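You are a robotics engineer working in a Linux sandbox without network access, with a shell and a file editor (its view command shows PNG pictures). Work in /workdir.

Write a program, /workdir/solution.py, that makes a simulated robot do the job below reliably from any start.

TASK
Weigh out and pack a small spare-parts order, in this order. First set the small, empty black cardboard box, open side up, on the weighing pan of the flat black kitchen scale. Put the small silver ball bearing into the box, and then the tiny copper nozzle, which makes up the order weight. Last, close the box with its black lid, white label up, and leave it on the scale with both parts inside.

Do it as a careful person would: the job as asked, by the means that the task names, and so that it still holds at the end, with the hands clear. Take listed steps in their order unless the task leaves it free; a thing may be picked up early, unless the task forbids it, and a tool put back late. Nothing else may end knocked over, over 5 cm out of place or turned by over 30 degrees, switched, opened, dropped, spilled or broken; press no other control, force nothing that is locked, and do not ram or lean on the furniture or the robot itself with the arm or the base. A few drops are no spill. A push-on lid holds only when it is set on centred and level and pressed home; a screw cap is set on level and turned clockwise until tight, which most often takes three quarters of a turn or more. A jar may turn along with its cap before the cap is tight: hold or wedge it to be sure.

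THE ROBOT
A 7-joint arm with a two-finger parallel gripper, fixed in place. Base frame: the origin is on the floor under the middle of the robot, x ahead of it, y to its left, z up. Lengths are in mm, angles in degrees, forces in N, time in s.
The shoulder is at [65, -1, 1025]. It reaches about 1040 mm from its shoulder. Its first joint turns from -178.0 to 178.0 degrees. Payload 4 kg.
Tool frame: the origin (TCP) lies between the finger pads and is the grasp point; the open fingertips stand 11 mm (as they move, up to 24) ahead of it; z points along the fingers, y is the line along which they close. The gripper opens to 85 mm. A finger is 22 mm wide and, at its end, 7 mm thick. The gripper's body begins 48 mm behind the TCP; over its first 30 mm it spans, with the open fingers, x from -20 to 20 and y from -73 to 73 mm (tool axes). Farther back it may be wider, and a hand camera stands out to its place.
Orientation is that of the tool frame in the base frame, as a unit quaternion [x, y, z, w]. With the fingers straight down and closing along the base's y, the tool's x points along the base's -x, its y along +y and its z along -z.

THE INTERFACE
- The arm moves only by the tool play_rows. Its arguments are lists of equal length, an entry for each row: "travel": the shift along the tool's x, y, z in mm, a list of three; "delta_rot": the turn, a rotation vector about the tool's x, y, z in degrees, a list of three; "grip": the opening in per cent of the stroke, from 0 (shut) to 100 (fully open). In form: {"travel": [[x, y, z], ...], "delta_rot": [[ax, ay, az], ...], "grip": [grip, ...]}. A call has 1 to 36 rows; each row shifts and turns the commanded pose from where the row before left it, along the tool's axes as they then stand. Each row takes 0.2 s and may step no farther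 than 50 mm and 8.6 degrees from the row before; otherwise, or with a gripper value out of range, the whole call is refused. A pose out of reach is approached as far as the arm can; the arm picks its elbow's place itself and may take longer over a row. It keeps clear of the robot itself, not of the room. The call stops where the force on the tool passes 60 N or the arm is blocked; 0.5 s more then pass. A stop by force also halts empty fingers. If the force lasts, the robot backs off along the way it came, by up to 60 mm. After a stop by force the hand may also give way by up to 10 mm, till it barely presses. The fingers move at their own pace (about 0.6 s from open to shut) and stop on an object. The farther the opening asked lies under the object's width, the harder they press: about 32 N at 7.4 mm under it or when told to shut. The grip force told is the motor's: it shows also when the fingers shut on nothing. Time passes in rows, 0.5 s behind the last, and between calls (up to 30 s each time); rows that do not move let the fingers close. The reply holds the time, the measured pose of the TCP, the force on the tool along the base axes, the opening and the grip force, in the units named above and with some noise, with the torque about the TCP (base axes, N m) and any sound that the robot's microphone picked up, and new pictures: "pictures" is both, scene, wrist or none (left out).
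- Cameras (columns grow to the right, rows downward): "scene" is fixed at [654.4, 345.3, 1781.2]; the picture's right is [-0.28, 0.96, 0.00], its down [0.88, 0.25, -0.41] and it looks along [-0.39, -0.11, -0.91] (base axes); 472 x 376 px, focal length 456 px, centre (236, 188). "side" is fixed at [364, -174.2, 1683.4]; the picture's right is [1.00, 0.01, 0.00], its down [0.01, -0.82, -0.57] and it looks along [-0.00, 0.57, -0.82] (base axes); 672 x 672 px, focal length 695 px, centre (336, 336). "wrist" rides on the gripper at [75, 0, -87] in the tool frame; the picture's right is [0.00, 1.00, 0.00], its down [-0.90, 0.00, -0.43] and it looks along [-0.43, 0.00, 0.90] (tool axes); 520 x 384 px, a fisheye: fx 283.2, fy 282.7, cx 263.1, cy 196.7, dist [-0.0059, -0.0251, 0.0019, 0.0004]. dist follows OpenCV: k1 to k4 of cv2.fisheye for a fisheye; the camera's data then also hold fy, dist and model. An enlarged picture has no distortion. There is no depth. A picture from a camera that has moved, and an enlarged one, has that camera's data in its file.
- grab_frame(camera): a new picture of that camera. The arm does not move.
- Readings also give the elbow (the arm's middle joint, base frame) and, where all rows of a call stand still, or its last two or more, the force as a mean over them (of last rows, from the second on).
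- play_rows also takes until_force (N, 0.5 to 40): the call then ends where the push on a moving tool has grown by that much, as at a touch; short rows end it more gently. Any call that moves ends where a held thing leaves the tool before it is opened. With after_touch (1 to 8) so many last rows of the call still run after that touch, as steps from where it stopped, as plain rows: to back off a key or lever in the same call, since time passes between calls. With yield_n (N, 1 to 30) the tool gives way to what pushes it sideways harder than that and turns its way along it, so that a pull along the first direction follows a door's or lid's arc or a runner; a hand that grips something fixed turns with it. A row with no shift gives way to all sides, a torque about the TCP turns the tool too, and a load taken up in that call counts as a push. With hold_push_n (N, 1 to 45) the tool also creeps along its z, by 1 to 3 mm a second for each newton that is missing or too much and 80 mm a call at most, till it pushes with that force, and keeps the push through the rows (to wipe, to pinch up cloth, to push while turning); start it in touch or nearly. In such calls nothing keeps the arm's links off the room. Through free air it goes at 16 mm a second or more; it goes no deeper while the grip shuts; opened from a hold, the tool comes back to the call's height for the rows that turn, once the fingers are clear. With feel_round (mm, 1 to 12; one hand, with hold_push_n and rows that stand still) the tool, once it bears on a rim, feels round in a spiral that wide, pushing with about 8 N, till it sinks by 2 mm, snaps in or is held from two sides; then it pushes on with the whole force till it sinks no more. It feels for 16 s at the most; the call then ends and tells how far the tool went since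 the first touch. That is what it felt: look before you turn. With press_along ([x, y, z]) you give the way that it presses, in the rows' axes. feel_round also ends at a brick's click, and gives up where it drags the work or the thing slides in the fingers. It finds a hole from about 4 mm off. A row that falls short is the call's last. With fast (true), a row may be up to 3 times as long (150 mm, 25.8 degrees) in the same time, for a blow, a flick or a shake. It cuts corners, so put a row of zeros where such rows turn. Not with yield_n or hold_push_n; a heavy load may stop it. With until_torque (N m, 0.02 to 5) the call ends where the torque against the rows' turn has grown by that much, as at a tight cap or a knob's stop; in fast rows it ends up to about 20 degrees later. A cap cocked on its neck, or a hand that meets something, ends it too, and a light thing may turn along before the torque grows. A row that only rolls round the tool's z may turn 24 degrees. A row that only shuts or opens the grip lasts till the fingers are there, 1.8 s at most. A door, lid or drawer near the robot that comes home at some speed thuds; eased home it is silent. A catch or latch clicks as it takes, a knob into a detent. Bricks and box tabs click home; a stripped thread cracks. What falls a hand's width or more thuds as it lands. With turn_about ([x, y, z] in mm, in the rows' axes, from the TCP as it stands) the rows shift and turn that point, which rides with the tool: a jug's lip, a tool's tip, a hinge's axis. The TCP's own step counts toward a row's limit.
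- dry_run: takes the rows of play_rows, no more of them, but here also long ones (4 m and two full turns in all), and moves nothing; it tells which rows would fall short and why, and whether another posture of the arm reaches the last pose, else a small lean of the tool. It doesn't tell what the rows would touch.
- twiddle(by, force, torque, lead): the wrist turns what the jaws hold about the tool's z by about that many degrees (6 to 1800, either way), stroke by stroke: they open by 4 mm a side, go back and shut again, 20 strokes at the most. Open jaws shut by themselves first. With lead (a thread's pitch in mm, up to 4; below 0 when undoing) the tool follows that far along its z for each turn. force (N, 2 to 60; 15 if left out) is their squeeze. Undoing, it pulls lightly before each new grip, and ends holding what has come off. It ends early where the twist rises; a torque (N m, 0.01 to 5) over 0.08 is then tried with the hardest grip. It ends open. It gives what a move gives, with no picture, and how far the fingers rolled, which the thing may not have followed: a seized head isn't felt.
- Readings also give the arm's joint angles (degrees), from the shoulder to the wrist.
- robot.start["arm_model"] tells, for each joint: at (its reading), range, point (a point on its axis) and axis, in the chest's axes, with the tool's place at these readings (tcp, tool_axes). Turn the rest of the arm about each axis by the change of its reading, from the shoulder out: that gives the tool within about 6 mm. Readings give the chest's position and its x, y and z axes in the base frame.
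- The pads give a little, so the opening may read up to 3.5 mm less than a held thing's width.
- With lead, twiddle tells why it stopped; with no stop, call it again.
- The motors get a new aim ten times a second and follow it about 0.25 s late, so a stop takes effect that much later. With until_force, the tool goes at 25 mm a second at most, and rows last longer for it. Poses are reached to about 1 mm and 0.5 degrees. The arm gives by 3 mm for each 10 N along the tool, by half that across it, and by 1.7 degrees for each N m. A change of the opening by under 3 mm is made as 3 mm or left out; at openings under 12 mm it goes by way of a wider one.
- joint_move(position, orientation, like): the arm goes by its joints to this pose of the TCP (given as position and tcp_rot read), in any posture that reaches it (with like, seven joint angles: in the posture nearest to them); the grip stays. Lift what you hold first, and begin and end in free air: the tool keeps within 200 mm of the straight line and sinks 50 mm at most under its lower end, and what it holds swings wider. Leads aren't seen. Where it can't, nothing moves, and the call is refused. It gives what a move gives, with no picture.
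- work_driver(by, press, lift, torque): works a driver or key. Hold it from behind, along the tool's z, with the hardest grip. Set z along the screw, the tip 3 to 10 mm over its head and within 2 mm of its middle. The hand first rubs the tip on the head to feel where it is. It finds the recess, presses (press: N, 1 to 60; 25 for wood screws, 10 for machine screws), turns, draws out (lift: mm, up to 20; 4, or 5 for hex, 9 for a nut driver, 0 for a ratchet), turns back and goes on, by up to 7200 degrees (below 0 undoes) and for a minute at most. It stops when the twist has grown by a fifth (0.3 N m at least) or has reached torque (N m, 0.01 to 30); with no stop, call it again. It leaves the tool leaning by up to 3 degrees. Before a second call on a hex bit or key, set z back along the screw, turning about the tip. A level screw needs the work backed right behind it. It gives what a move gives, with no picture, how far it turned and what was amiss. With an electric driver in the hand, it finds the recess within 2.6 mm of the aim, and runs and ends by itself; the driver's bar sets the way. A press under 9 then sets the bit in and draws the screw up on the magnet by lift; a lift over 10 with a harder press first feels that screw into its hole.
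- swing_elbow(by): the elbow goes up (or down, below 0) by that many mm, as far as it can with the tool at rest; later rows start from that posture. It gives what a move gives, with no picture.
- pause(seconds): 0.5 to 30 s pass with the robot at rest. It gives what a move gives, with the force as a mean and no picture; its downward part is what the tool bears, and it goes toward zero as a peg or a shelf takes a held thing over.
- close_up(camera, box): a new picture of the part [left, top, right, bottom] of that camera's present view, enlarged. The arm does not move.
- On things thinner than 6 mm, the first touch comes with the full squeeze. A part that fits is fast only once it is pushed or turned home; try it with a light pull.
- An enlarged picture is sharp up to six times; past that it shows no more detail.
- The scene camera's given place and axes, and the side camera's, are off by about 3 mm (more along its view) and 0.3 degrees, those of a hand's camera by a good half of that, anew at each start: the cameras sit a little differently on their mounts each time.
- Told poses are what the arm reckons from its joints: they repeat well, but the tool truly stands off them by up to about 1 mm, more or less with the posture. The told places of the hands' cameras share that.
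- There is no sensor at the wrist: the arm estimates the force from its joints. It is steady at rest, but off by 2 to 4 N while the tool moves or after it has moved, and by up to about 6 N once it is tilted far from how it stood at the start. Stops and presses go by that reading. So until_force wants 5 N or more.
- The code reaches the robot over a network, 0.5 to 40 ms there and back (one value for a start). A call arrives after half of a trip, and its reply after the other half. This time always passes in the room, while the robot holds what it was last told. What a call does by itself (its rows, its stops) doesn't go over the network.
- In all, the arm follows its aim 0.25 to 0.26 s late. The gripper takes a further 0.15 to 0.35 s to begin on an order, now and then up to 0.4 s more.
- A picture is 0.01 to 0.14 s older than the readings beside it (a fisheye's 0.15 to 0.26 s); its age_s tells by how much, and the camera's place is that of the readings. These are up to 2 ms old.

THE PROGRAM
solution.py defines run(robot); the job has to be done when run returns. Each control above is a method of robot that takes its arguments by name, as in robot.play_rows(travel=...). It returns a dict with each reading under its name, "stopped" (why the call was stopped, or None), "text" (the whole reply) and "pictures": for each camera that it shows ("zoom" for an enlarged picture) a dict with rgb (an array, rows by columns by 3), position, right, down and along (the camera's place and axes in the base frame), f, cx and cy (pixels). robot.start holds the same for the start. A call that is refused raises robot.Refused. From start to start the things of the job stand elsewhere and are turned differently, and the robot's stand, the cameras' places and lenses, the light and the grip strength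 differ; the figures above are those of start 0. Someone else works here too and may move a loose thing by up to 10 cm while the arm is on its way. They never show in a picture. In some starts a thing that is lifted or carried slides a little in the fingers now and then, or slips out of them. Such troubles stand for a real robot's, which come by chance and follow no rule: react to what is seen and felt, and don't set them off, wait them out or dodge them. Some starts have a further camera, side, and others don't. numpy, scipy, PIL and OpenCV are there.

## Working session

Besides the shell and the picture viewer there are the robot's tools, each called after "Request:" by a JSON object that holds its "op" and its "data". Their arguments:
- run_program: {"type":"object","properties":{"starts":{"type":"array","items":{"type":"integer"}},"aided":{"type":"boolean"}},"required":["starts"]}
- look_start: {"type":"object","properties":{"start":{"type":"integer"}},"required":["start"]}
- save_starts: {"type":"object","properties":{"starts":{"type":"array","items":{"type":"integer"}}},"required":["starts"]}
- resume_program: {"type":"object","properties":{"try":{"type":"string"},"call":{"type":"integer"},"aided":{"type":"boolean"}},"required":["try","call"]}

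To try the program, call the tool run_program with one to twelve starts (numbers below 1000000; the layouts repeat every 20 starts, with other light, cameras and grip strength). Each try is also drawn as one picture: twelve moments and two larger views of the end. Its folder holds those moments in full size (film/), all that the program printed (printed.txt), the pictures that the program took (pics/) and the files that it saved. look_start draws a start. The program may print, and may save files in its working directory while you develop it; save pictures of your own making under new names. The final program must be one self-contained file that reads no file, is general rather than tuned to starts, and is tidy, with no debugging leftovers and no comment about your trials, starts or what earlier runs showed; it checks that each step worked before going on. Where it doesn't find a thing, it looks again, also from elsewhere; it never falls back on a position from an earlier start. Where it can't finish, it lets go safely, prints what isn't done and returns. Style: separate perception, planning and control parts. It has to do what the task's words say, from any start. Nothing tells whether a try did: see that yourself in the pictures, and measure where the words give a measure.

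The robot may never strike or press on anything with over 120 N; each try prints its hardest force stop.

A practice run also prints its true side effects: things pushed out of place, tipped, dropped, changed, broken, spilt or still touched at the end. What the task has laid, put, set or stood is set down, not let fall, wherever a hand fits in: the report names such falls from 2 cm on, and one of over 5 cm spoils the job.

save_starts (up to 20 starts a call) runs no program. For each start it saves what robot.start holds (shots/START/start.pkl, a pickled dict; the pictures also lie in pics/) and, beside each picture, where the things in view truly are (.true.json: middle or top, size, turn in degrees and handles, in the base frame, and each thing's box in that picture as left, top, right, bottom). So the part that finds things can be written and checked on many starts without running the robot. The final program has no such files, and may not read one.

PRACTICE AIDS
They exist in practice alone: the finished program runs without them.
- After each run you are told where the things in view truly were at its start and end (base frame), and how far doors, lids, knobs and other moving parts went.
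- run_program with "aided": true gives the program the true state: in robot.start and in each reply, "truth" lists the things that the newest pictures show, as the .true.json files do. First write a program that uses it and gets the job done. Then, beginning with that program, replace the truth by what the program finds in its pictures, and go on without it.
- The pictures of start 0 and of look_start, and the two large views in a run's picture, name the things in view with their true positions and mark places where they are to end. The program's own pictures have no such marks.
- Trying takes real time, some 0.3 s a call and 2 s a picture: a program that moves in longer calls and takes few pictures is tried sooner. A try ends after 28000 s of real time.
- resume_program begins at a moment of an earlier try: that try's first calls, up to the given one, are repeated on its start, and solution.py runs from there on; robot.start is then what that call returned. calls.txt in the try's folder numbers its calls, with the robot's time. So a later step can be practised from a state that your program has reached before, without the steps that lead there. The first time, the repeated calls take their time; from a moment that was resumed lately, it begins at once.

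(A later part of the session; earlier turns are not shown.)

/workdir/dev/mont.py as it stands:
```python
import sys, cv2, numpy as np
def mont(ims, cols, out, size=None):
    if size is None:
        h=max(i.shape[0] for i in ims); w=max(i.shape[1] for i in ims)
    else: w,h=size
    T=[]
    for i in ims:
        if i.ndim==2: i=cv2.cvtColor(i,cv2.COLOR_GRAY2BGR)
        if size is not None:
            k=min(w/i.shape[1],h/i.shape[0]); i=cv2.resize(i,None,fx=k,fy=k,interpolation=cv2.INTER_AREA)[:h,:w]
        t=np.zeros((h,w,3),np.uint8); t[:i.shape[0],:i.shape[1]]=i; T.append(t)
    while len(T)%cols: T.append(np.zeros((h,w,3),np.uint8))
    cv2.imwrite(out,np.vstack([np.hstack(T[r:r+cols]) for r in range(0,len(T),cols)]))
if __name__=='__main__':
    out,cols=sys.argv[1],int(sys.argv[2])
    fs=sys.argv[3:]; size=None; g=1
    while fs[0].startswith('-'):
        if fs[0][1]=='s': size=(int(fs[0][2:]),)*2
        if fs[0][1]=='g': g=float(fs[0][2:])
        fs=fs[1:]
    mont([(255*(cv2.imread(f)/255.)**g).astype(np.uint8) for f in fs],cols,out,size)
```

```bash
cd /workdir; cat src/d_scene.py src/e_plan.py
```

```text
# How each thing is found and held: spot finds it in a wide view, pinpoint and fit in a close one,
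# with a score of at least trust; it may lean on something at about one of the slopes.
# It is gripped squeeze under its width, with the fingertips clear above its foot (upright, on its side).
Kind = namedtuple("Kind", "name size spot pinpoint fit trust slopes squeeze clear")
THE_BOX = Kind("box", BOX, spot_box, spot_rim, fit_box,
               trust=0.65, slopes=range(15, 46, 6), squeeze=4.5, clear=(2.5, None))
THE_BEARING = Kind("bearing", BEARING, spot_bearing, spot_bearing, fit_bearing,
                   trust=0.7, slopes=range(35, 71, 7), squeeze=7.5, clear=(1.5, 7.0))
THE_NOZZLE = Kind("nozzle", NOZZLE, spot_nozzle, spot_nozzle, None,
                  trust=0.6, slopes=(), squeeze=5.0, clear=(3.0, 1.0))
THE_LID = Kind("lid", LID, spot_lid, spot_lid, fit_lid,
               trust=0.7, slopes=(25, 40), squeeze=4.8, clear=(2.5, None))


def within(pose, size, points, margin=0.0):
    """Whether points lie over a thing's footprint, widened by a margin."""
    return np.all(abs(pose.inverse()(points)[..., :2]) <= np.array(size[:2]) / 2 + margin, axis=-1)


def is_closed(lid, box):
    """Whether the lid sits level and home on the box, which it may have nudged a little."""
    home = box.p[2] + BOX[2] + LID_WALL - LID[2]
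    return lid.tilt < 3 and abs(lid.p[2] - home) < 2.2 and apart(lid.p, box.p) < 12


class Scene:
    """What is known of the bench, the scale and the box, and what follows for the other things."""

    def __init__(self):
        self.bench, self.scale, self.box = None, None, None
        self.inside = {}        # the poses of the parts in the box, by name

    @property
    def pan(self):
        return self.scale @ Pose(PAN_MIDDLE)

    def height_at(self, point):
        return self.bench.z + SCALE[2] * within(self.scale, SCALE, point)

    def learn_height(self, pose):
        """Corrects the bench's height by a thing that lies flat and was measured from close by."""
        error = pose.p[2] - self.height_at(pose.p)
        if abs(error) < 6 and pose.tilt < 2:
            self.bench = self.bench._replace(z=self.bench.z + error)
            self.scale = self.scale.shifted(error * UP)

    def is_on_pan(self, box):
        return box.tilt < 5 and within(self.pan, PAN, box(outline(BOX, 0)), -3).all()

    def is_on_bearing(self, nozzle):
        """Whether the nozzle, seen from straight above, rests on the bearing: not beside it, not in its bore."""
        bearing = self.inside.get(THE_BEARING.name)
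        return bearing is not None and BORE / 2 < apart(nozzle.p, bearing.p) < BEARING[0] / 2 + 1

    def find_scale(self, view, near, half):
        """Updates the scale's pose; returns whether it was seen."""
        best = spot_scale(view, self.bench, level(near[0], near[1], self.bench.z), half)[0]
        if best.score > 0.7:
            self.scale = best.pose
        return best.score > 0.7

    def scale_is_in_place(self, view):
        """Whether those edges of the scale that lie ahead of the hand are where they were."""
        slab, steps = neutral(view, self.bench), []
        for a, b, _ in pieces(self.scale(outline(SCALE, SCALE[2])), 0):
            inwards = 12 * np.cross(UP, b - a) / np.linalg.norm(b - a)
            pixels = np.round(view.project(np.array([a + inwards, a - inwards]))).astype(int)
            if view.tool.inverse()(a)[0] > 25 and (pixels >= 0).all() and (pixels < slab.shape[::-1]).all():
                steps.append(slab[pixels[0, 1], pixels[0, 0]] - slab[pixels[1, 1], pixels[1, 0]] > 0.5)
        return sum(steps) >= 0.65 * len(steps)

    def leaning(self, kind, view, near, half):
        """Sightings of a thing near a point that leans on the scale's edge or on the box's rim."""
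        ledges = [self.scale(outline(SCALE, SCALE[2]))]
        if kind is not THE_BOX:
            ledges += [self.box(outline(BOX, BOX[2])), self.box(outline(BOX, BOX[2], WALL))[::-1]]
        found = []
        for a, b, _ in [side for corners in ledges for side in pieces(corners, 0, 55)]:
            along = (b - a) / np.linalg.norm(b - a)
            rest = a + along * np.clip((near - a) @ along, 0, (b - a) @ along)
            for slope in kind.slopes if apart(rest, near) < half + kind.size[0] / 2 else ():
                ramp = Pose(rest, turn(slope * along)) @ Pose(10 * np.cross(along, UP))
                found += [one for one in kind.pinpoint(view, self.bench, ramp, 12 + min(half, 50))
                          if self.height_at(one.pose.p) < one.pose.p[2] < rest[2] + 3]
        return distinct(found, 0)

    def glimpse(self, kind, view):
        """The best sighting on the bench in a whole wide view, or None."""
        found = kind.spot(view, self.bench, level(*view.middle(self.bench.z)), 280)
        return best_of((one for one in found if self.height_at(one.pose.p) == self.bench.z), kind.trust)

    def find(self, kind, view, near, half, rough=False):
        """The best sighting within half of a point, on the bench, on the scale or leaning, or None."""
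        def checked(sightings):
            if kind.fit is None or rough:
                return sightings
            return [kind.fit(view, one.pose) for one in sightings if one.score > 0.3]

        found = []
        for z in {self.height_at(near + half * np.array([x, y, 0])) for x in (-1, 0, 1) for y in (-1, 0, 1)}:
            spot = kind.spot if rough and z == self.bench.z else kind.pinpoint
            sightings = spot(view, self.bench, level(near[0], near[1], z), half)
            found += checked([one for one in sightings if self.height_at(one.pose.p) == z])
        best = best_of(found, kind.trust if rough else 0.85)
        if (best is None or best.pose.tilt > 15) and (kind is THE_BEARING or not rough):
            found = checked(self.leaning(kind, view, near, half)) + found
        return best_of(found, kind.trust)

    def confirm(self, kind, view, pose, half=8):
        """The exact pose of a thing that should be at about this one, or None if it isn't."""
        if kind.fit:
            found = [kind.fit(view, pose)]
            if found[0].score < 0.9:
                found += [kind.fit(view, one.pose) for one in kind.pinpoint(view, self.bench, pose, half)[:3]]
        else:
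            found = [one._replace(pose=Pose(one.pose.p, pose.R)) for one in kind.pinpoint(view, self.bench, pose, 16)]
        best = best_of(found, kind.trust)
        if best and kind is THE_BOX and abs(nearest(best.pose.yaw - pose.yaw, 0)) > 90:
            return best.pose @ level(0, 0, 0, 180)
        return best and best.pose

    def contents(self, view):
        """The poses of the parts that lie in the box, by name."""
        found = {}
        for kind in (THE_BEARING, THE_NOZZLE):
            for one in kind.pinpoint(view, self.bench, self.box.shifted(FLOOR * UP), 40):
                if one.score > 0.55 and within(self.box, BOX - 2 * WALL, one.pose.p, 3 - kind.size[0] / 2):
                    found.setdefault(kind.name, one.pose)
        return found


class Map:
    """A plan of the bench: where the latest views showed wood, and how tall the rest may be."""

    CELL, HALF, LOW, TALL = 4, 1100, 18.0, 100.0

    def __init__(self, scene):
        y, x = np.mgrid[-self.HALF:self.HALF + 1:self.CELL, -self.HALF:self.HALF + 1:self.CELL]
        self.scene, self.cells, self.solid = scene, np.dstack([x, y, 0.0 * x]), np.ones(x.shape)

    def take_in(self, view):
        """Adds a view from above, except where the open fingers hide the bench."""
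        bench = self.scene.bench
        solid = np.maximum(neutral(view, bench), np.float32(view.red > bench.red + 0.15))
        solid = cv2.GaussianBlur(solid, (0, 0), 0.4 * self.CELL * view.resolution(view.middle(bench.z)))
        down, right = (np.indices(solid.shape) - view.centre[::-1, None, None]) / view.f
        solid[(down > 0.12) & (abs(right) > 0.28)] = np.nan
        laid = view.on_plane(solid, level(0, 0, bench.z), self.HALF, 1 / self.CELL)
        self.solid = np.where(np.isnan(laid), self.solid, laid)

    def at(self, layer, points):
        index = np.clip(np.round((points + self.HALF) / self.CELL).astype(int), 0, len(layer) - 1)
        return layer[index[..., 1], index[..., 0]]

    def heights(self, kind, pose):
        """Heights over the bench of all but one thing. Large shapes and the unseen count as tall."""
        scale = self.scene.scale
        solid = (self.solid > 0.5) & ~within(pose, kind.size, self.cells, 7)
        others = solid & ~within(scale, SCALE, self.cells, 10)
        labels, _ = ndimage.label(ndimage.binary_closing(others, iterations=2) | others, np.ones((3, 3)))
        heights = SCALE[2] * (within(scale, SCALE, self.cells, 1) | (solid & ~others))
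        heights[within(scale @ Pose(BUTTON), (20, 20), self.cells)] = BUTTON[2] + 2
        for label, patch in enumerate(ndimage.find_objects(labels), 1):
            shape = labels[patch] == label
            large = max(shape.shape) * self.CELL > 90 and ndimage.binary_erosion(shape, iterations=2).any()
            heights[patch][shape] = self.TALL if large else self.LOW
        return heights

    def obstacles(self, kind, pose):
        """The tops of what stands on the bench round a thing, as points."""
        labels, _ = ndimage.label(ndimage.binary_opening(self.solid < 0.5, iterations=4))
        wood = labels == 1 + np.argmax(np.bincount(labels.ravel())[1:])
        hull = cv2.convexHull(np.int32(np.argwhere(wood)[:, ::-1]))
        on_bench = cv2.fillConvexPoly(np.zeros(wood.shape, np.uint8), hull, 1) > 0
        heights = self.heights(kind, pose)
        near = on_bench & (heights > 0) & within(pose, (280, 280), self.cells)
        tops = self.cells[near] + (self.scene.bench.z + heights[near, None]) * UP
        rim = self.scene.box([a for a, _, _ in pieces(outline(BOX, BOX[2]), 0, 3)])
        return tops if kind is THE_BOX else np.vstack([tops, rim])

    def hazards(self, kind, pose):
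        """How unwise it is to carry a thing over each place: near tall things, the edge, or loose things."""
        heights = self.heights(kind, pose)
        loose = (heights > 0) & ~(within(self.scene.scale, SCALE, self.cells, 10) & (heights <= SCALE[2]))
        to_tall, to_loose = (ndimage.distance_transform_edt(~m) * self.CELL for m in (heights == self.TALL, loose))
        return 60 * np.clip(1 - to_tall / 100, 0, 1) ** 2 + 3 * np.clip(1 - to_loose / (kind.size[0] / 2 + 25), 0, 1)

    def free_place(self, kind, pose):
        """The place nearest to a thing's own where it has bare bench all round."""
        room = ndimage.distance_transform_edt(self.heights(kind, pose) == 0) * self.CELL
        cost = np.linalg.norm((self.cells - pose.p)[..., :2], axis=-1) + 20 * np.clip(70 - room, 0, None)
        return self.cells.reshape(-1, 3)[np.argmin(cost)] + self.scene.bench.z * UP


# ----------------------------------------------------------------------------- planning

SHOULDER, HAND_LENGTH = np.array([60.0, 0.0, 1025.0]), 309.5
REACH, EASY_REACH, MOST_ROLL = 724.0, 712.0, 140.0      # from shoulder to wrist; of the last joint
LOOK_HEIGHT, HOVER = 260.0, 42.0
CARRY = 24.0        # a carried thing's height over the pan: just above the box, so that a slip does no harm
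USUAL_AZIMUTHS, ALL_AZIMUTHS = (10, 35, 60), (-40, -15, 10, 35, 60, 85)

# A grip is the tool's pose in the thing's frame, the thing's width, and the opening on the way to it.
Grip = namedtuple("Grip", "tool width opening")


def azimuth(point):
    return np.degrees(np.arctan2(point[1] - SHOULDER[1], point[0] - SHOULDER[0]))


def hand_frame(heading, lean=0.0):
    """Fingers down and camera towards the heading; a lean swings the fingertips that way too."""
    return turn(heading * UP) @ np.diag([1.0, -1.0, -1.0]) @ turn([0, lean, 0])


def lean_and_heading(tool):
    """Splits an orientation into a turn about a level axis and a heading near the arm's own."""
    axis = np.cross(-UP, tool.R[:, 2])
    sine = max(np.linalg.norm(axis), 1e-9)
    lean = axis / sine * np.degrees(np.arctan2(sine, -tool.R[2, 2]))
    return lean, nearest(Pose(R=turn(-lean) @ tool.R).yaw, azimuth(tool.p))


def roll(tool):
    return abs(lean_and_heading(tool)[1] - azimuth(tool.p))


def reachable(tool, reach=REACH):
    return np.linalg.norm(tool([0, 0, -HAND_LENGTH]) - SHOULDER) < reach and roll(tool) < MOST_ROLL


def path(start, end, step):
    """Poses along a straight line; the hand turns the way that keeps its last joint in range."""
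    (lean0, heading0), (lean1, heading1) = lean_and_heading(start), lean_and_heading(end)
    swing = abs(heading1 - heading0) + np.linalg.norm(lean1 - lean0)
    count = int(np.ceil(max(np.linalg.norm(end.p - start.p) / step, swing / 8, 1)))
    return [Pose(start.p + (end.p - start.p) * t,
                 turn(lean0 + (lean1 - lean0) * t) @ hand_frame(heading0 + (heading1 - heading0) * t))
            for t in np.arange(1, count + 1) / count]


def leaned_into_reach(tool, pivot):
    """The pose, leaned outwards about a point as little as is needed to reach it."""
    for lean in range(0, 45, 2):
        leaned = Pose(pivot, turn(lean * direction(azimuth(pivot) - 90))) @ tool.shifted(-pivot)
        if reachable(leaned):
            break
    return leaned


def look_pose(point, height):
    """The camera looks straight down from a height over the point, or from as near as it gets."""
    R = hand_frame(azimuth(point), CAMERA_PITCH)
    tool = Pose(point + height * UP - R @ CAMERA_PLACE, R)
    while not reachable(tool, EASY_REACH) and apart(tool.p, SHOULDER) > 400:
        tool = tool.shifted(-5 * direction(azimuth(point)))
    return tool


def high_pose(point):
    """Looks down on a point from well above the shoulder, clear of all that stands on the bench."""
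    return look_pose(np.array([point[0], point[1], SHOULDER[2]]), 265)


def survey_points(azimuths):
    """Places over which the camera sees the bench in front of the robot."""
    rings = [(400, 560)[::(-1) ** i] for i in range(len(azimuths))]
    return [SHOULDER + radius * direction(angle) for angle, radii in zip(azimuths, rings) for radius in radii]


def crowding(points, obstacles, margin):
    """How far, on average, points come nearer than a margin to the columns under the obstacles."""
    if not len(obstacles):
        return 0.0
    offset = points[:, None] - obstacles
    offset[..., 2] = offset[..., 2].clip(0)
    return np.mean(np.clip(margin - np.linalg.norm(offset, axis=2).min(1), 0, None))


def hand_crowding(tool, opening, obstacles):
    tip, half = fingertip(opening), opening / 2
    fingers = [(x, side * y, z) for x in (-11, 0, 11) for side in (-1, 1)
               for y, z in ((half, tip), (half + FINGER_END, tip), (half + FINGER_THICK, tip - 6))]
    body = [(x, y, -48) for x in (-30, 30) for y in (-73, 0, 73)] + [(100, y, -70) for y in (-25, 25)]
    return 40 * crowding(tool(fingers), obstacles, 7) + 3 * crowding(tool(body), obstacles, 12)


def upright_frame(bearing):
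    """A level frame under a leaning bearing, with y along its level diameter."""
    middle, normal = bearing(BEARING[2] / 2 * UP), bearing.R[:, 2]
    depth = BEARING[0] / 2 * np.hypot(normal[0], normal[1]) + BEARING[2] / 2 * abs(normal[2])
    return level(*(middle - depth * UP), np.degrees(np.arctan2(normal[1], normal[0])))


def leanings(kind, heading, width, shift, lying):
    """One way to take a thing, with the hand leaning ever more; the pads stay upright.

    The small parts are held towards the pads' edge: the nozzle where the camera sees it,
    and either of them towards the corner that dips when the hand leans.
    """
    for lean in range(0, 46, 3):
        along = {THE_NOZZLE.name: 5 - lean / 3, THE_BEARING.name: -lean / 3}.get(kind.name, 0)
        along, R = np.clip(along + shift, -7, 7), hand_frame(heading, lean)
        height = kind.clear[lying] + (FINGER_WIDTH / 2 - 3 + along) * np.sin(np.radians(lean))
        yield Grip(Pose(height * UP - R @ [along, 0, fingertip(width)], R), width, width + 12), lean


def plan_grip(kind, pose, obstacles, floor, goals, lying, failed):
    """The cheapest grip that the arm reaches, here and with the thing at one of the goals.

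    failed lists tool poses from which a grip has come to nothing; these are not repeated.
    """
    def feasible(grip):
        tool = pose @ grip.tool
        return (reachable(tool, EASY_REACH) and reachable(tool.shifted(HOVER * UP))
                and (not goals or any(reachable(goal @ grip.tool) for goal in goals)))

    def cost(grip):
        tool = pose @ grip.tool
        repeats = sum(apart(tool.p, old.p) < 4 and abs(nearest(tool.yaw - old.yaw, 0, 180)) < 25 for old in failed)
        return 0.05 * roll(tool) + 60 * repeats + hand_crowding(tool, grip.opening, obstacles)

    obstacles = obstacles[obstacles[:, 2] > floor + 3]
    boxy = kind is THE_BOX or kind is THE_LID
    options = []
    for heading in range(0, 360, 90 if boxy else 15):
        askew = (boxy or lying) and heading % 180 != 0
        for shift in (0, -6, 6):
            ways = leanings(kind, heading, kind.size[0 if askew else 1], shift, lying)
            grip, lean = next((way for way in ways if feasible(way[0])), (None, 0))
            if grip:
                effort = lean + abs(shift) + askew * (25 if boxy else 80)
                narrow = grip._replace(opening=grip.width + 5)
                options += [(effort + cost(grip), grip), (effort + 30 + cost(narrow), narrow)]
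    if not options:
        return None
    best = min(options, key=lambda option: option[0])[1]
    tips = (pose @ best.tool)(outline([FINGER_WIDTH - 6, best.width + 2 * FINGER_END], fingertip(best.width)))
    return best._replace(tool=best.tool.shifted(max(0.0, floor + 1 - tips[:, 2].min()) * UP))


def plan_detour(start, end, chart, hazards):
    """The point by way of which a thing is best carried from start to end."""
    across = np.cross(UP, end - start) / max(apart(start, end), 1.0)
    vias = np.array([start + (end - start) * along + across * aside
                     for along in (0.3, 0.5, 0.1, 0.7) for aside in np.arange(-180, 181, 15)])
    t, cost = np.linspace(0, 1, 40)[:, None, None], 0
    for point in (start, end):
        hazard = chart.at(hazards, point + (vias - point) * t).mean(0)
        cost = cost + np.linalg.norm(vias - point, axis=1) * (1 + hazard)
    return vias[np.argmin(cost.round())]


def handiest(poses, grip):
    """Of several poses for a held thing, the one that suits the arm best."""
    return min(poses, key=lambda pose: 1000 * (not reachable(pose @ grip.tool)) + roll(pose @ grip.tool))


def both_ways(pose):
    return [pose, pose @ level(0, 0, 0, 180)]


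def plan_drop(kind, grip, box, others):
    """The tool's pose that holds a part just over the box's floor, fingers and part clear of all else."""
    inner, radius = BOX[:2] / 2 - WALL, kind.size[0] / 2
    along = grip.tool.inverse()(kind.size[2] / 2 * UP)[0]
    fingers = np.array([FINGER_WIDTH / 2, (grip.width + 3) / 2 + FINGER_END])
    places = np.dstack(np.mgrid[-20:20.1:0.5, -14:14.1:0.5]).reshape(-1, 2)
    inward = box.inverse()(SHOULDER)[:2]
    best, most = None, -np.inf
    for heading in range(0, 360, 90):
        tcps = places - along * direction(heading)[:2]
        room = np.minimum((inner - abs(tcps) - fingers[::-1 if heading % 180 else 1]).min(1),
                          (inner - abs(places) - radius).min(1))
        for other in others:
            room = np.minimum(room, np.linalg.norm(places - box.inverse()(other.p)[:2], axis=1) - radius - BEARING[0] / 2)
        aside = np.linalg.norm(places, axis=1) + 0.1 * places[:, 0] * np.sign(inward[0])
        merit = np.minimum(room, 4.0) if others else np.minimum(room, 2.5) + 0.05 * aside
        tips = box([*tcps[np.argmax(merit)], 10.0])
        tool = Pose(tips + fingertip(grip.width) * UP, hand_frame(box.yaw + heading))
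        if roll(tool) < MOST_ROLL and merit.max() - roll(tool) / 1000 > most:
            best, most = leaned_into_reach(tool, tips), merit.max() - roll(tool) / 1000
    return best


def plan_closing(box, grip):
    """Tool poses that hook one inner corner of the tilted lid over the rim and then level it.

    The hooked corner draws the box into line, so that the far walls come down outside it.
    Returns the pose above the box, the poses of the hooking, and the pose with the lid home.
    """
    box = min(both_ways(box), key=lambda pose: abs(nearest(pose.yaw - azimuth(pose.p), 0)))
    way_round = box.inverse() @ handiest(both_ways(box.shifted(20 * UP)), grip)
    rim_corner = BOX * [-0.5, -0.5, 1]
    lid_corner = (LID - 2 * LID_WALL) * [-0.5, -0.5, 0]

    def tool(inwards, height, tilt):
        corner = Pose(rim_corner + [inwards, inwards, height], turn(np.array([6.5, -5.0, 0]) * tilt))
        return box @ corner @ Pose(-lid_corner, way_round.R) @ grip.tool

    hooking = [tool(-2.5, height, 1) for height in np.linspace(6, -3, 5)[1:]]
    hooking += [tool(inwards, -3, 1) for inwards in np.linspace(-2.5, 1, 5)[1:]]
    hooking += [tool(1 + 0.8 * t, -3, 1 - t) for t in np.linspace(0, 1, 9)[1:]]
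    return tool(-2.5, 6, 1), hooking, tool(1.8, LID_WALL - LID[2], 0)
```

```bash
cd /workdir; cat src/f_arm.py src/g_job.py
```

```text
# ----------------------------------------------------------------------------- control

class Setback(Exception):
    """A step didn't go as planned; the job looks again and goes on from what it sees."""


class GiveUp(Exception):
    """The job can't be finished."""


class Arm:
    """Moves the hand to poses in the base frame and takes pictures with its camera."""

    def __init__(self, robot):
        self.robot, self.reply = robot, robot.start
        self.aim, self.asked, self.gripping = self.pose, FULL_OPENING, False
        self.lens = robot.start["pictures"]["wrist"]

    @property
    def pose(self):
        return Pose(self.reply["position"], Rotation.from_quat(self.reply["tcp_rot"]).as_matrix())

    @property
    def holds(self):
        return self.reply["gripper_force"] > 4 and self.reply["width"] > self.asked + 1.5

    @property
    def wound_up(self):
        """Whether the upper arm has twisted so far that the arm may run out of room."""
        return abs(self.reply["joint angles"][2]) > 52

    def off_by(self, pose):
        """The distance from a pose, with a degree counted as a millimetre."""
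        return max(np.linalg.norm(self.pose.p - pose.p), np.linalg.norm(turn_of(self.pose.R.T @ pose.R)))

    def call(self, control, **arguments):
        try:
            return getattr(self.robot, control)(**arguments)
        except self.robot.Refused as refusal:
            raise Setback(f"the robot refused ({refusal})") from refusal

    def follow(self, poses, until_force=None):
        """Runs through poses; returns whether a touch ended the move."""
        options = {"until_force": until_force} if until_force else {}
        for first in range(0, len(poses), 36):
            part = poses[first:first + 36]
            rows = [a.inverse() @ b for a, b in zip([self.aim] + part, part)]
            self.reply = self.call(
                "play_rows", travel=[row.p.tolist() for row in rows],
                delta_rot=[turn_of(row.R).tolist() for row in rows],
                grip=[100 * self.asked / FULL_OPENING] * len(rows), **options)
            stopped, short = self.reply["stopped"], self.off_by(part[-1]) > 8
            self.aim = self.pose if stopped or short else part[-1]
            if self.gripping and not self.holds:
                self.gripping = False
                raise Setback("the thing slipped out of the fingers")
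            if (stopped or short) and not until_force:
                raise Setback(stopped or "the arm fell short")
            if stopped or short:
                return True
        return False

    def move(self, pose, step=40.0):
        """Goes straight to a pose through free air and comes to rest there."""
        self.follow(path(self.aim, pose, step) + [pose])
        if self.off_by(pose) > 2:
            self.aim = self.pose

    def settle(self, pose):
        """Goes to a nearby pose and takes out what the joints fall short by."""
        self.move(pose, 20)
        for _ in range(2):
            if self.off_by(pose) > 0.7:
                self.aim = self.pose
                self.move(pose)

    def feel(self, pose, force=7.0, step=1.5):
        """Goes slowly towards a pose; returns whether it touched something on the way."""
        touched = self.follow(path(self.aim, pose, step), force) or self.off_by(pose) > 3.5
        if touched:
            self.aim = self.pose
        return touched

    def rise(self, by, step=20.0):
        above = self.aim.shifted(by * UP)
        self.move(leaned_into_reach(above, above([0, 0, fingertip(self.asked)])), step)

    def jaws(self, opening):
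        self.asked, self.gripping = opening, False
        self.follow([self.aim])

    def grip(self, opening):
        """Closes the jaws; returns whether there is something between them."""
        self.jaws(opening)
        self.gripping = self.holds
        return self.gripping

    def unwind(self, pose):
        """Goes to a pose by the joints, into a posture with the elbow up and room to turn."""
        with suppress(Setback):
            self.reply = self.call(
                "joint_move", position=pose.p.tolist(), orientation=Rotation.from_matrix(pose.R).as_quat().tolist(),
                like=[azimuth(pose.p), 10, 0, 80, 0, 70, 0])
            self.aim = self.pose
        self.move(pose)

    def picture(self, point=None, radius=None):
        """An enlarged picture of the ground round a point, or of most of what the camera sees."""
        box = [123, 20, 403, 270]
        if point is not None:
            ray = (self.pose @ MOUNT).inverse()(point)
            aside = max(np.hypot(ray[0], ray[1]), 1e-6)
            middle = ray[:2] / aside * np.arctan2(aside, ray[2]) * self.lens["f"] + [self.lens["cx"], self.lens["cy"]]
            half = self.lens["f"] * np.arctan(radius / np.linalg.norm(ray))
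            limit = np.array(self.lens["rgb"].shape[1::-1])
            box = [int(v) for v in (*np.clip(middle - half, 0, limit - 30), *np.clip(middle + half, 30, limit))]
        return self.call("close_up", camera="wrist", box=box)["pictures"]["zoom"]


# ----------------------------------------------------------------------------- the job

# A thing in the hand: how it is held, and where it was taken from.
Held = namedtuple("Held", "kind grip origin")


@contextmanager
def reported(when):
    """Prints a setback instead of passing it on."""
    try:
        yield
    except Setback as setback:
        print(f"{when}: {setback}.")


class Job:
    """Looks at how far the order has come, does the next step, and looks again."""

    MOST_STEPS = 16

    def __init__(self, robot):
        self.arm, self.mount, self.scene = Arm(robot), MOUNT, Scene()
        self.map = Map(self.scene)
        self.overview = []          # the latest views of the whole bench
        self.places = {}            # where each thing was last seen or let go
        self.failed_grips = []
        self.held, self.lid_taken = None, False
        self.left = "the box is not on the scale"

    def do(self):
        for _ in range(self.MOST_STEPS):
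            try:
                step = self.next_step()
                if step is None:
                    return self.arm.move(look_pose(self.scene.box.p, LOOK_HEIGHT + 60))
                step()
            except Setback as setback:
                print(f"Trying again: {setback}.")
                self.let_go()
        raise GiveUp("too many setbacks")

    # Looking.

    def look(self, point=None, radius=None):
        return View(self.arm.picture(point, radius), self.arm.pose, self.mount)

    def look_down(self, point, radius=150, height=LOOK_HEIGHT):
        self.arm.asked = FULL_OPENING
        if self.arm.wound_up:
            self.go_high(point)
        self.arm.move(look_pose(point, height))
        return self.look(point, radius)

    def go_high(self, point):
        """Takes the hand over a point at a height where the arm can safely change its posture."""
        if self.arm.pose.p[2] < high_pose(point).p[2] - 60:
            self.arm.move(high_pose(self.arm.pose.p))
        self.arm.unwind(high_pose(point))

    def survey(self, azimuths):
        """Pictures of the bench from above, each with the tool's pose."""
        shots = []
        self.arm.asked = FULL_OPENING
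        for point in survey_points(azimuths):
            if self.arm.wound_up or not shots:
                self.go_high(point)
            else:
                with reported("While looking round"):
                    self.arm.move(high_pose(point), 48)
            shots.append((self.arm.picture(), self.arm.pose))
        return shots

    def get_bearings(self):
        """Calibrates the camera, measures the bench and finds the scale."""
        scene = self.scene
        for azimuths in (USUAL_AZIMUTHS, ALL_AZIMUTHS):
            shots = self.survey(azimuths)
            self.mount = calibrate_mount([picture for picture, _ in shots])
            self.overview = [View(picture, tool, self.mount) for picture, tool in shots]
            scene.bench = measure_bench(self.overview)
            for view in self.overview:
                self.map.take_in(view)
            if any(scene.find_scale(view, view.middle(scene.bench.z), 220) for view in self.overview[::-1]):
                return
        raise GiveUp("the scale was not found")

    def locate_scale(self, view=None):
        """Updates the scale's pose, from the given view if that shows it."""
        near = self.scene.scale.p
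        if not (view and self.scene.find_scale(view, near, 110)):
            view = self.look_down(near, 230, 380)
            self.map.take_in(view)
            if not self.scene.find_scale(view, near, 130):
                self.get_bearings()

    def likely_places(self, kind):
        """Places to look for a thing: where it was, on the scale, and wherever a survey shows one."""
        if kind.name in self.places:
            yield self.places[kind.name]
        for azimuths in (None, USUAL_AZIMUTHS, ALL_AZIMUTHS):
            if azimuths:
                self.overview = [View(*shot, self.mount) for shot in self.survey(azimuths)]
            elif kind.name in self.places:
                continue
            found = [self.scene.glimpse(kind, view) for view in self.overview]
            for one in distinct(filter(None, found), 60, 3):
                yield one.pose.p
            yield self.scene.pan.p

    def locate(self, kind):
        """A thing's exact pose, and a wide view from straight above it."""
        for place in self.likely_places(kind):
            for _ in range(4):
                view = self.look_down(place * [1, 1, 0] + self.scene.bench.z * UP)
                rough = (self.scene.find(kind, view, place, 16, True)
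                         or self.scene.find(kind, view, place, 120, True))
                if rough is None:
                    break
                place, aside = rough.pose.p, apart(rough.pose.p, place)
                exact = aside < 25 and self.scene.find(kind, self.look(place, 50), place, 12)
                if exact:
                    self.places[kind.name] = exact.pose.p
                    return exact.pose, view
        raise GiveUp(f"the {kind.name} was not found")

    def next_step(self):
        """Checks the state of the order and returns the step that is due, or None when it is done."""
        scene = self.scene
        if scene.scale is None:
            return self.get_bearings
        lid = self.lid_taken and self.lid_on_box()
        if lid:
            return None if is_closed(lid, scene.box) else self.close_box
        scene.box, view = self.locate(THE_BOX)
        if apart(scene.box.p, scene.pan.p) < 120:
            self.map.take_in(view)
            self.locate_scale(view)
        if not scene.is_on_pan(scene.box):
            self.left = "the box is not on the scale's pan"
            return self.set_box
        scene.inside = scene.contents(self.look(scene.box.p, 50))
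        for kind in (THE_BEARING, THE_NOZZLE):
            if kind.name not in scene.inside or scene.is_on_bearing(scene.inside[kind.name]):
                self.left = f"the {kind.name} is not in the box, and the box is open"
                return lambda: self.put_in(kind)
        self.left = "the box is not closed"
        return self.close_box

    def lid_on_box(self):
        """The lid's pose if it lies on the box, well or badly."""
        box = self.scene.box
        lid = self.scene.find(THE_LID, self.look_down(box.p, 65, 170), box.p, 35)
        if lid is None or lid.pose.p[2] < box.p[2] + 2:
            return None
        self.places[THE_LID.name] = lid.pose.p
        return lid.pose

    # Handling.

    def pick(self, kind, goals=()):
        """Takes a thing, making sure up to the last moment that it hasn't been moved."""
        arm, scene = self.arm, self.scene
        pose, view = self.locate(kind)
        self.map.take_in(view)
        if kind is THE_NOZZLE and scene.is_on_bearing(pose):
            pose = Pose(view.slid(pose.p, scene.box.p[2] + FLOOR + BEARING[2]), pose.R)
        on_edge = kind is THE_BEARING and bool(pose.tilt > 25)
        lying = on_edge or kind is THE_NOZZLE and is_lying(self.look(pose.p, 50), scene.bench, pose)
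        if kind is THE_BEARING:
            pose = upright_frame(pose) if on_edge else level(*pose.p)
        grip = plan_grip(kind, pose, self.map.obstacles(kind, pose), scene.height_at(pose.p),
                         goals, lying, self.failed_grips)
        if grip is None:
            raise GiveUp(f"the {kind.name} is out of reach")
        arm.asked = grip.opening
        arm.move((pose @ grip.tool).shifted(HOVER * UP))
        self.failed_grips.append(pose @ grip.tool)
        if not on_edge:
            pose = self.recheck(kind, pose, 6)
        arm.settle((pose @ grip.tool).shifted(20 * UP))
        if arm.feel(pose @ grip.tool, 9, 4) and arm.off_by(pose @ grip.tool) > 4:
            raise Setback(f"the fingers met something on the way to the {kind.name}")
        if not on_edge:
            pose = self.recheck(kind, pose, 4)
            scene.learn_height(pose)
            arm.settle(pose @ grip.tool)
        if not arm.grip(grip.width - kind.squeeze):
            arm.jaws(grip.opening)
            raise Setback(f"the fingers missed the {kind.name}")
        self.failed_grips.pop()
        self.held = Held(kind, grip, pose)
        if on_edge:
            raise Setback("the bearing stands on edge and is first laid flat")

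    def recheck(self, kind, pose, tolerance):
        """The pose of a thing as seen from where the hand is now."""
        view = self.look(pose.p + kind.size[2] / 2 * UP, kind.size[0] / 2 + 20)
        now = self.scene.confirm(kind, view, pose)
        if now is None or apart(now.p, pose.p) > tolerance:
            raise Setback(f"the {kind.name} has moved")
        return level(*now.p) if kind is THE_BEARING else now

    def carry(self, goal):
        """Lifts the held thing to the height of a goal and takes it there, round what is in the way."""
        arm, (kind, grip, origin) = self.arm, self.held
        thing = arm.aim @ grip.tool.inverse()
        lift = max(0.0, goal.p[2] - thing(outline(kind.size, 0))[:, 2].min())
        start = thing.p + lift * UP
        arm.rise(lift, 15)
        if apart(start, goal.p) > 80:
            via = plan_detour(start, goal.p, self.map, self.map.hazards(kind, origin))
            arm.move(leaned_into_reach(arm.aim.shifted(via - start), via), 28)
        arm.move(leaned_into_reach(goal @ grip.tool, goal.p), 28)

    def set_down(self, pose):
        """Lowers the held thing until it touches at about this pose, lets go and rises."""
        arm, grip = self.arm, self.held.grip
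        tool = leaned_into_reach(pose @ grip.tool, pose.p)
        arm.move(tool.shifted(9 * UP), 15)
        if not arm.feel(tool.shifted(-10 * UP)):
            raise Setback(f"there is nothing under the {self.held.kind.name}")
        arm.move(arm.aim.shifted(0.7 * UP))
        self.release(12)

    def release(self, spare):
        """Opens the jaws to so much more than the held thing's width, and rises."""
        opening = max(self.held.grip.width, self.arm.reply["width"]) + spare
        self.arm.jaws(opening)
        self.places[self.held.kind.name], self.held = self.arm.pose([0, 0, fingertip(opening)]), None
        self.arm.rise(HOVER)

    def put_aside(self):
        """Sets the held thing down on a free place on the bench."""
        kind, grip, origin = self.held
        place = self.map.free_place(kind, origin)
        pose = handiest([level(*place, yaw) for yaw in range(0, 360, 30)], grip)
        self.carry(pose.shifted((SCALE[2] + CARRY) * UP))
        self.set_down(pose)

    def let_go(self):
        """Puts aside what is still in the hand, and takes the open hand clear of the things."""
        with reported("While putting it aside"):
            if self.held and self.arm.gripping:
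                return self.put_aside()
        with reported("While taking the hand clear"):
            if self.held:
                self.release(6)
            else:
                self.arm.rise(HOVER)

    def bring_to_box(self, plan):
        """Carries the held thing to just short of the box, from where the camera sees into that.

        plan gives the tool's pose at the box. Goes on when the box is where it was last seen.
        """
        scene = self.scene
        for _ in range(3):
            before, tool = scene.box, plan()
            short = before.p - 65 * direction(lean_and_heading(tool)[1]) + CARRY * UP
            self.carry(Pose(short, tool.R @ self.held.grip.tool.R.T))
            view = self.look(before.p + BOX[2] / 2 * UP, 60)
            box = scene.confirm(THE_BOX, view, before, 30)
            if box is None or not scene.is_on_pan(box):
                break
            scene.box = box
            scene.inside = scene.contents(view)
            if apart(box.p, before.p) < 3:
                return
        raise Setback("the box has moved")

    # The steps.

    def set_box(self):
        self.pick(THE_BOX, both_ways(self.scene.pan.shifted(12 * UP)))
        goal = handiest(both_ways(self.scene.pan), self.held.grip)
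        self.carry(goal.shifted((CARRY if self.held.origin.p[2] > goal.p[2] - 5 else 12) * UP))
        if not self.scene.scale_is_in_place(self.look(goal.p + 30 * direction(self.arm.pose.yaw), 130)):
            self.put_aside()
            return self.locate_scale()
        self.set_down(goal)

    def put_in(self, kind):
        def plan():
            others = [pose for name, pose in scene.inside.items() if name != kind.name]
            return plan_drop(kind, self.held.grip, scene.box, others)

        arm, scene = self.arm, self.scene
        self.pick(kind)
        self.bring_to_box(plan)
        tool = plan()
        arm.move(leaned_into_reach(tool.shifted((CARRY - 6) * UP), tool.p), 25)
        arm.settle(tool.shifted(14 * UP))
        box = fit_box(self.look(scene.box.p + BOX[2] / 2 * UP, 45), scene.box)
        if box.score < 0.5 or apart(box.pose.p, scene.box.p) > 3:
            raise Setback("the box has moved")
        if arm.feel(tool) and arm.pose.p[2] > tool.p[2] + 8:
            raise Setback(f"the {kind.name} met something over the box")
        self.release(3)

    def close_box(self):
        def plan():
            return handiest(both_ways(scene.box.shifted(CARRY * UP)), self.held.grip) @ self.held.grip.tool

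        arm, scene, self.lid_taken = self.arm, self.scene, True
        self.pick(THE_LID, both_ways(scene.box.shifted(CARRY * UP)))
        for _ in range(3):
            self.bring_to_box(plan)
            if len(scene.inside) < 2:
                raise Setback("a part is missing from the box")
            self.measure_lid()
            arm.move(plan_closing(scene.box, self.held.grip)[0].shifted(3 * UP), 25)
            self.measure_lid()
            above, hooking, home = plan_closing(scene.box, self.held.grip)
            arm.settle(above)
            arm.follow(hooking)
            arm.feel(home.shifted(-12 * UP), 12, 1)
            if is_closed(self.measure_lid(), scene.box):
                arm.move(arm.aim.shifted(0.7 * UP))
                return self.release(12)
        raise Setback("the lid doesn't go on")

    def measure_lid(self):
        """Measures how the lid sits in the fingers, which squash it a little; returns its pose."""
        grip = self.held.grip
        guess = self.arm.pose @ grip.tool.inverse()
        across = abs(grip.tool.R[:, 1]).round()
        lid = fit_lid(self.look(guess.p + LID[2] / 2 * UP, 48), guess, 0.03 * across)
        if lid.score < THE_LID.trust:
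            raise Setback("the lid has shifted in the fingers")
        self.held = self.held._replace(grip=grip._replace(tool=lid.pose.inverse() @ self.arm.pose))
        return lid.pose


def run(robot):
    job = Job(robot)
    try:
        job.do()
        print("Done: the box stands closed on the scale with the bearing and the nozzle in it.")
    except GiveUp as reason:
        job.let_go()
        print(f"Not done: {job.left} ({reason}).")
```

```bash
cd /workdir; cat dev/load.py dev/trace.py dev/build.sh; ls dev; ls -d runs/* 2>/dev/null | head -30; ls
```

```text
import glob,pickle,sys,os,numpy as np,cv2
sys.path.insert(0,'/workdir/dev')
from mont import mont
def core(upto='z'):
    src=''.join(open(f).read() for f in sorted(glob.glob('/workdir/src/*.py')) if os.path.basename(f)[0]<=upto)
    open('/tmp/core_mod.py','w').write(src); ns={}
    exec(compile(src,'/tmp/core_mod.py','exec'),ns); return ns
def shots(run): return pickle.load(open(f'/workdir/runs/{run}/shots.pkl','rb'))
RUNS=[f'008_start{i}' for i in (0,1,2,3,6,7,8,12,14,18)]
def draw(view,edges,pose,good=None,g=0.7,k=1):
    im=(255*(view.rgb[...,::-1]/255.)**g).astype(np.uint8).copy()
    if k!=1: im=cv2.resize(im,None,fx=k,fy=k,interpolation=cv2.INTER_CUBIC)
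    for i,(a,b,s) in enumerate(edges):
        pa,pb=[tuple((((view.project(pose(p))+0.5)*k-0.5)*16).round().astype(int).tolist()) for p in (a,b)]
        cv2.line(im,pa,pb,(0,255,0) if good is None or good[i]>0.15 else (0,0,255),1,cv2.LINE_AA,4)
    return im
def views(ns,run):
    S=shots(run); m=ns['calibrate_mount']([s['pic'] for s in S if s['tag']=='survey'])
    for s in S: s['v']=ns['View'](s['pic'],ns['Pose'](s['p'],s['R']),m)
    return S,m
def true(ns,s,name):
    t=s['truth'][name]; yaw=t['yaw']+(90 if 'scale' in name else 0)
    return ns['level'](*t['centre'][:2],t['foot_top_z'][0],yaw)
np.set_printoptions(precision=2,suppress=True,linewidth=200)
def rv(ns,run):
    """views of a traced run"""
    V=pickle.load(open(f'/workdir/runs/{run}/views.pkl','rb'))
    class L:
        def __len__(s): return len(V)
        def truth(s,i): return V[i]['truth']
        def __getitem__(s,i):
            v=V[i]; pic=dict(v['pic'],rgb=cv2.imdecode(v['pic']['rgb'],1))
            return ns['View'](pic,ns['Pose'](v['p'],v['R']),ns['Pose'](v['mount'],ns['MOUNT'].R))
    return L()
def im(view,g=0.6): return (255*(view.rgb[...,::-1]/255.)**g).astype(np.uint8)


# ---- dev tracing (never in the final file)
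import time as _time, traceback as _tb, pickle as _pk
_LOG = open("log.txt", "w")
_T = {}
_NM = {"box": "nozzle box", "lid": "nozzle box lid", "bearing": "ball bearing", "nozzle": "copper nozzle"}
def _log(*a): print(*a, file=_LOG, flush=True)
def _f(x):
    if isinstance(x, Pose):
        return f"[{x.p[0]:.1f} {x.p[1]:.1f} {x.p[2]:.1f} y{x.yaw:.1f} t{x.tilt:.1f}]"
    if isinstance(x, Kind): return x.name
    if isinstance(x, View): return f"V{getattr(x, 'n', '')}"
    if isinstance(x, Sighting): return f"{x.score:.2f}{_f(x.pose)}"
    if isinstance(x, Grip): return f"grip{_f(x.tool)}w{x.width}"
    if isinstance(x, np.ndarray): return str(x.round(1)) if x.size < 5 else f"arr{x.shape}"
    if isinstance(x, (list, tuple)): return "(" + ",".join(_f(y) for y in x[:3]) + ")"
    if isinstance(x, dict): return "{" + ",".join(k + _f(v) for k, v in x.items()) + "}"
    if isinstance(x, (float, np.floating)): return f"{x:.2f}"
    if isinstance(x, (Job, Scene, Arm, Map)): return ""
    return str(x)[:60] if not callable(x) else getattr(x, "__name__", "")
def _tr(name):
    t = _T.get(_NM.get(name, ""))
    return f" TRUE {t['centre']} y{t['yaw']} t{t['tilt']} foot{t['foot_top_z'][0]}" if t else ""
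_C = []
def _s(x):
    if isinstance(x, Pose): return ("pose", x.p, x.R)
    if isinstance(x, Kind): return ("kind", x.name)
    if isinstance(x, View): return ("view", x.n)
    return ("raw", x)
def _wrap(owner, name):
    f = owner[name] if isinstance(owner, dict) else getattr(owner, name)
    def g(*a, **k):
        t0 = _time.process_time()
        if isinstance(a[0], Scene): _C.append(dict(name=name, args=[_s(x) for x in a[1:]], bench=tuple(a[0].bench), scale=_s(a[0].scale), box=_s(a[0].box), truth=dict(_T)))
        kn = [x.name for x in a if isinstance(x, Kind)] or {"measure_lid": ["lid"], "bring_to_box": ["box"], "lid_on_box": ["lid"]}.get(name)
        try: r = f(*a, **k)
        except Exception as e:
            _log(f"{name}({' '.join(map(_f, a))}) RAISED {type(e).__name__} {e}" + (_tr(kn[0]) if kn else "")); raise
        _log(f"{name}({' '.join(map(_f, a))}) -> {_f(r)} {_time.process_time() - t0:.1f}s" + (_tr(kn[0]) if kn else ""))
        return r
    if isinstance(owner, dict): owner[name] = g
    else: setattr(owner, name, g)
for _n in "find glimpse find_scale confirm contents scale_is_in_place".split(): _wrap(Scene, _n)
for _n in "next_step locate pick measure_lid bring_to_box lid_on_box let_go put_aside".split(): _wrap(Job, _n)
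for _n in "plan_grip plan_drop plan_detour is_lying is_closed measure_bench calibrate_mount".split(): _wrap(globals(), _n)
_fb = fit_box
def fit_box(view, guess):
    r = _fb(view, guess); _log(f"fit_box({_f(view)} {_f(guess)}) -> {_f(r)}" + _tr("box")); return r
_V = []
_vi = View.__init__
def _vinit(self, picture, tool, mount):
    _vi(self, picture, tool, mount); self.n = len(_V)
    _V.append(dict(pic=dict(picture, rgb=picture["rgb"].astype(np.uint8)), p=tool.p, R=tool.R, mount=mount.p, truth=dict(_T)))
View.__init__ = _vinit
class _R:
    def __init__(s, r):
        s.r, s.start, s.Refused, s.n = r, r.start, r.Refused, 0
    def __getattr__(s, name):
        def g(**k):
            rep = getattr(s.r, name)(**k); s.n += 1
            for t in rep.get("truth") or []: _T[t["name"]] = t
            if "position" in rep:
                P = Pose(rep["position"], Rotation.from_quat(rep["tcp_rot"]).as_matrix())
                extra = [l[:90] for l in rep["text"].split("\n") if "reach" in l or "sound" in l or "hear" in l]
                _log(f"   #{s.n} {name[:5]} n{len(k.get('grip', []))} {_f(P)} w{rep['width']}/{rep['gripper_force']} F{rep['wrist_force']} j3={rep['joint angles'][2]} j4={rep['joint angles'][3]} t{rep['time_s']} {(rep['stopped'] or '')[:50]} {extra or ''}")
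            return rep
        return g
_run = run
def run(robot):
    try: _run(_R(robot))
    except Exception:
        _log(_tb.format_exc()); raise
    finally:
        for v in _V: v["pic"]["rgb"] = cv2.imencode(".png", v["pic"]["rgb"])[1]
        _pk.dump(_V, open("views.pkl", "wb")); _pk.dump(_C, open("scene_calls.pkl", "wb"))
import resource as _res
_run3 = run
def run(robot):
    try: _run3(robot)
    finally: _log("PEAK_MB", _res.getrusage(_res.RUSAGE_SELF).ru_maxrss // 1024, "CPU", round(_time.process_time()))
#!/bin/bash
cd /workdir; cat src/*.py > solution.py; [ "$1" = t ] && cat dev/trace.py >> solution.py; [ -n "$2" ] && cat $2 >> solution.py; python3 -m py_compile solution.py && wc -l solution.py
build.sh
collect.py
inject.py
layouts.py
lib0.py
lib1.py
load.py
mont.py
replay.py
sc1.py
sc2.py
sc3.py
sheet.py
t_acc.py
t_close.py
t_col.py
t_find.py
t_fing.py
t_geo.py
t_geo2.py
t_lean.py
t_lean2.py
t_lean3.py
t_lid.py
t_mount.py
t_v.py
trace.py
runs/002_start0
runs/003_start0
runs/004_start0
runs/005_start0
runs/005_start1
runs/005_start2
runs/005_start3
runs/005_start4
runs/005_start5
runs/006_start1
runs/007_start0
runs/008_start0
runs/008_start1
runs/008_start12
runs/008_start14
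runs/008_start18
runs/008_start2
runs/008_start3
runs/008_start6
runs/008_start7
runs/008_start8
runs/009_start0
runs/010_start1
runs/010_start2
runs/010_start3
runs/010_start4
runs/010_start5
runs/010_start6
runs/011_start10
runs/011_start11
__pycache__
dev
pics
runs
shots
solution.py
src
start0
v
```

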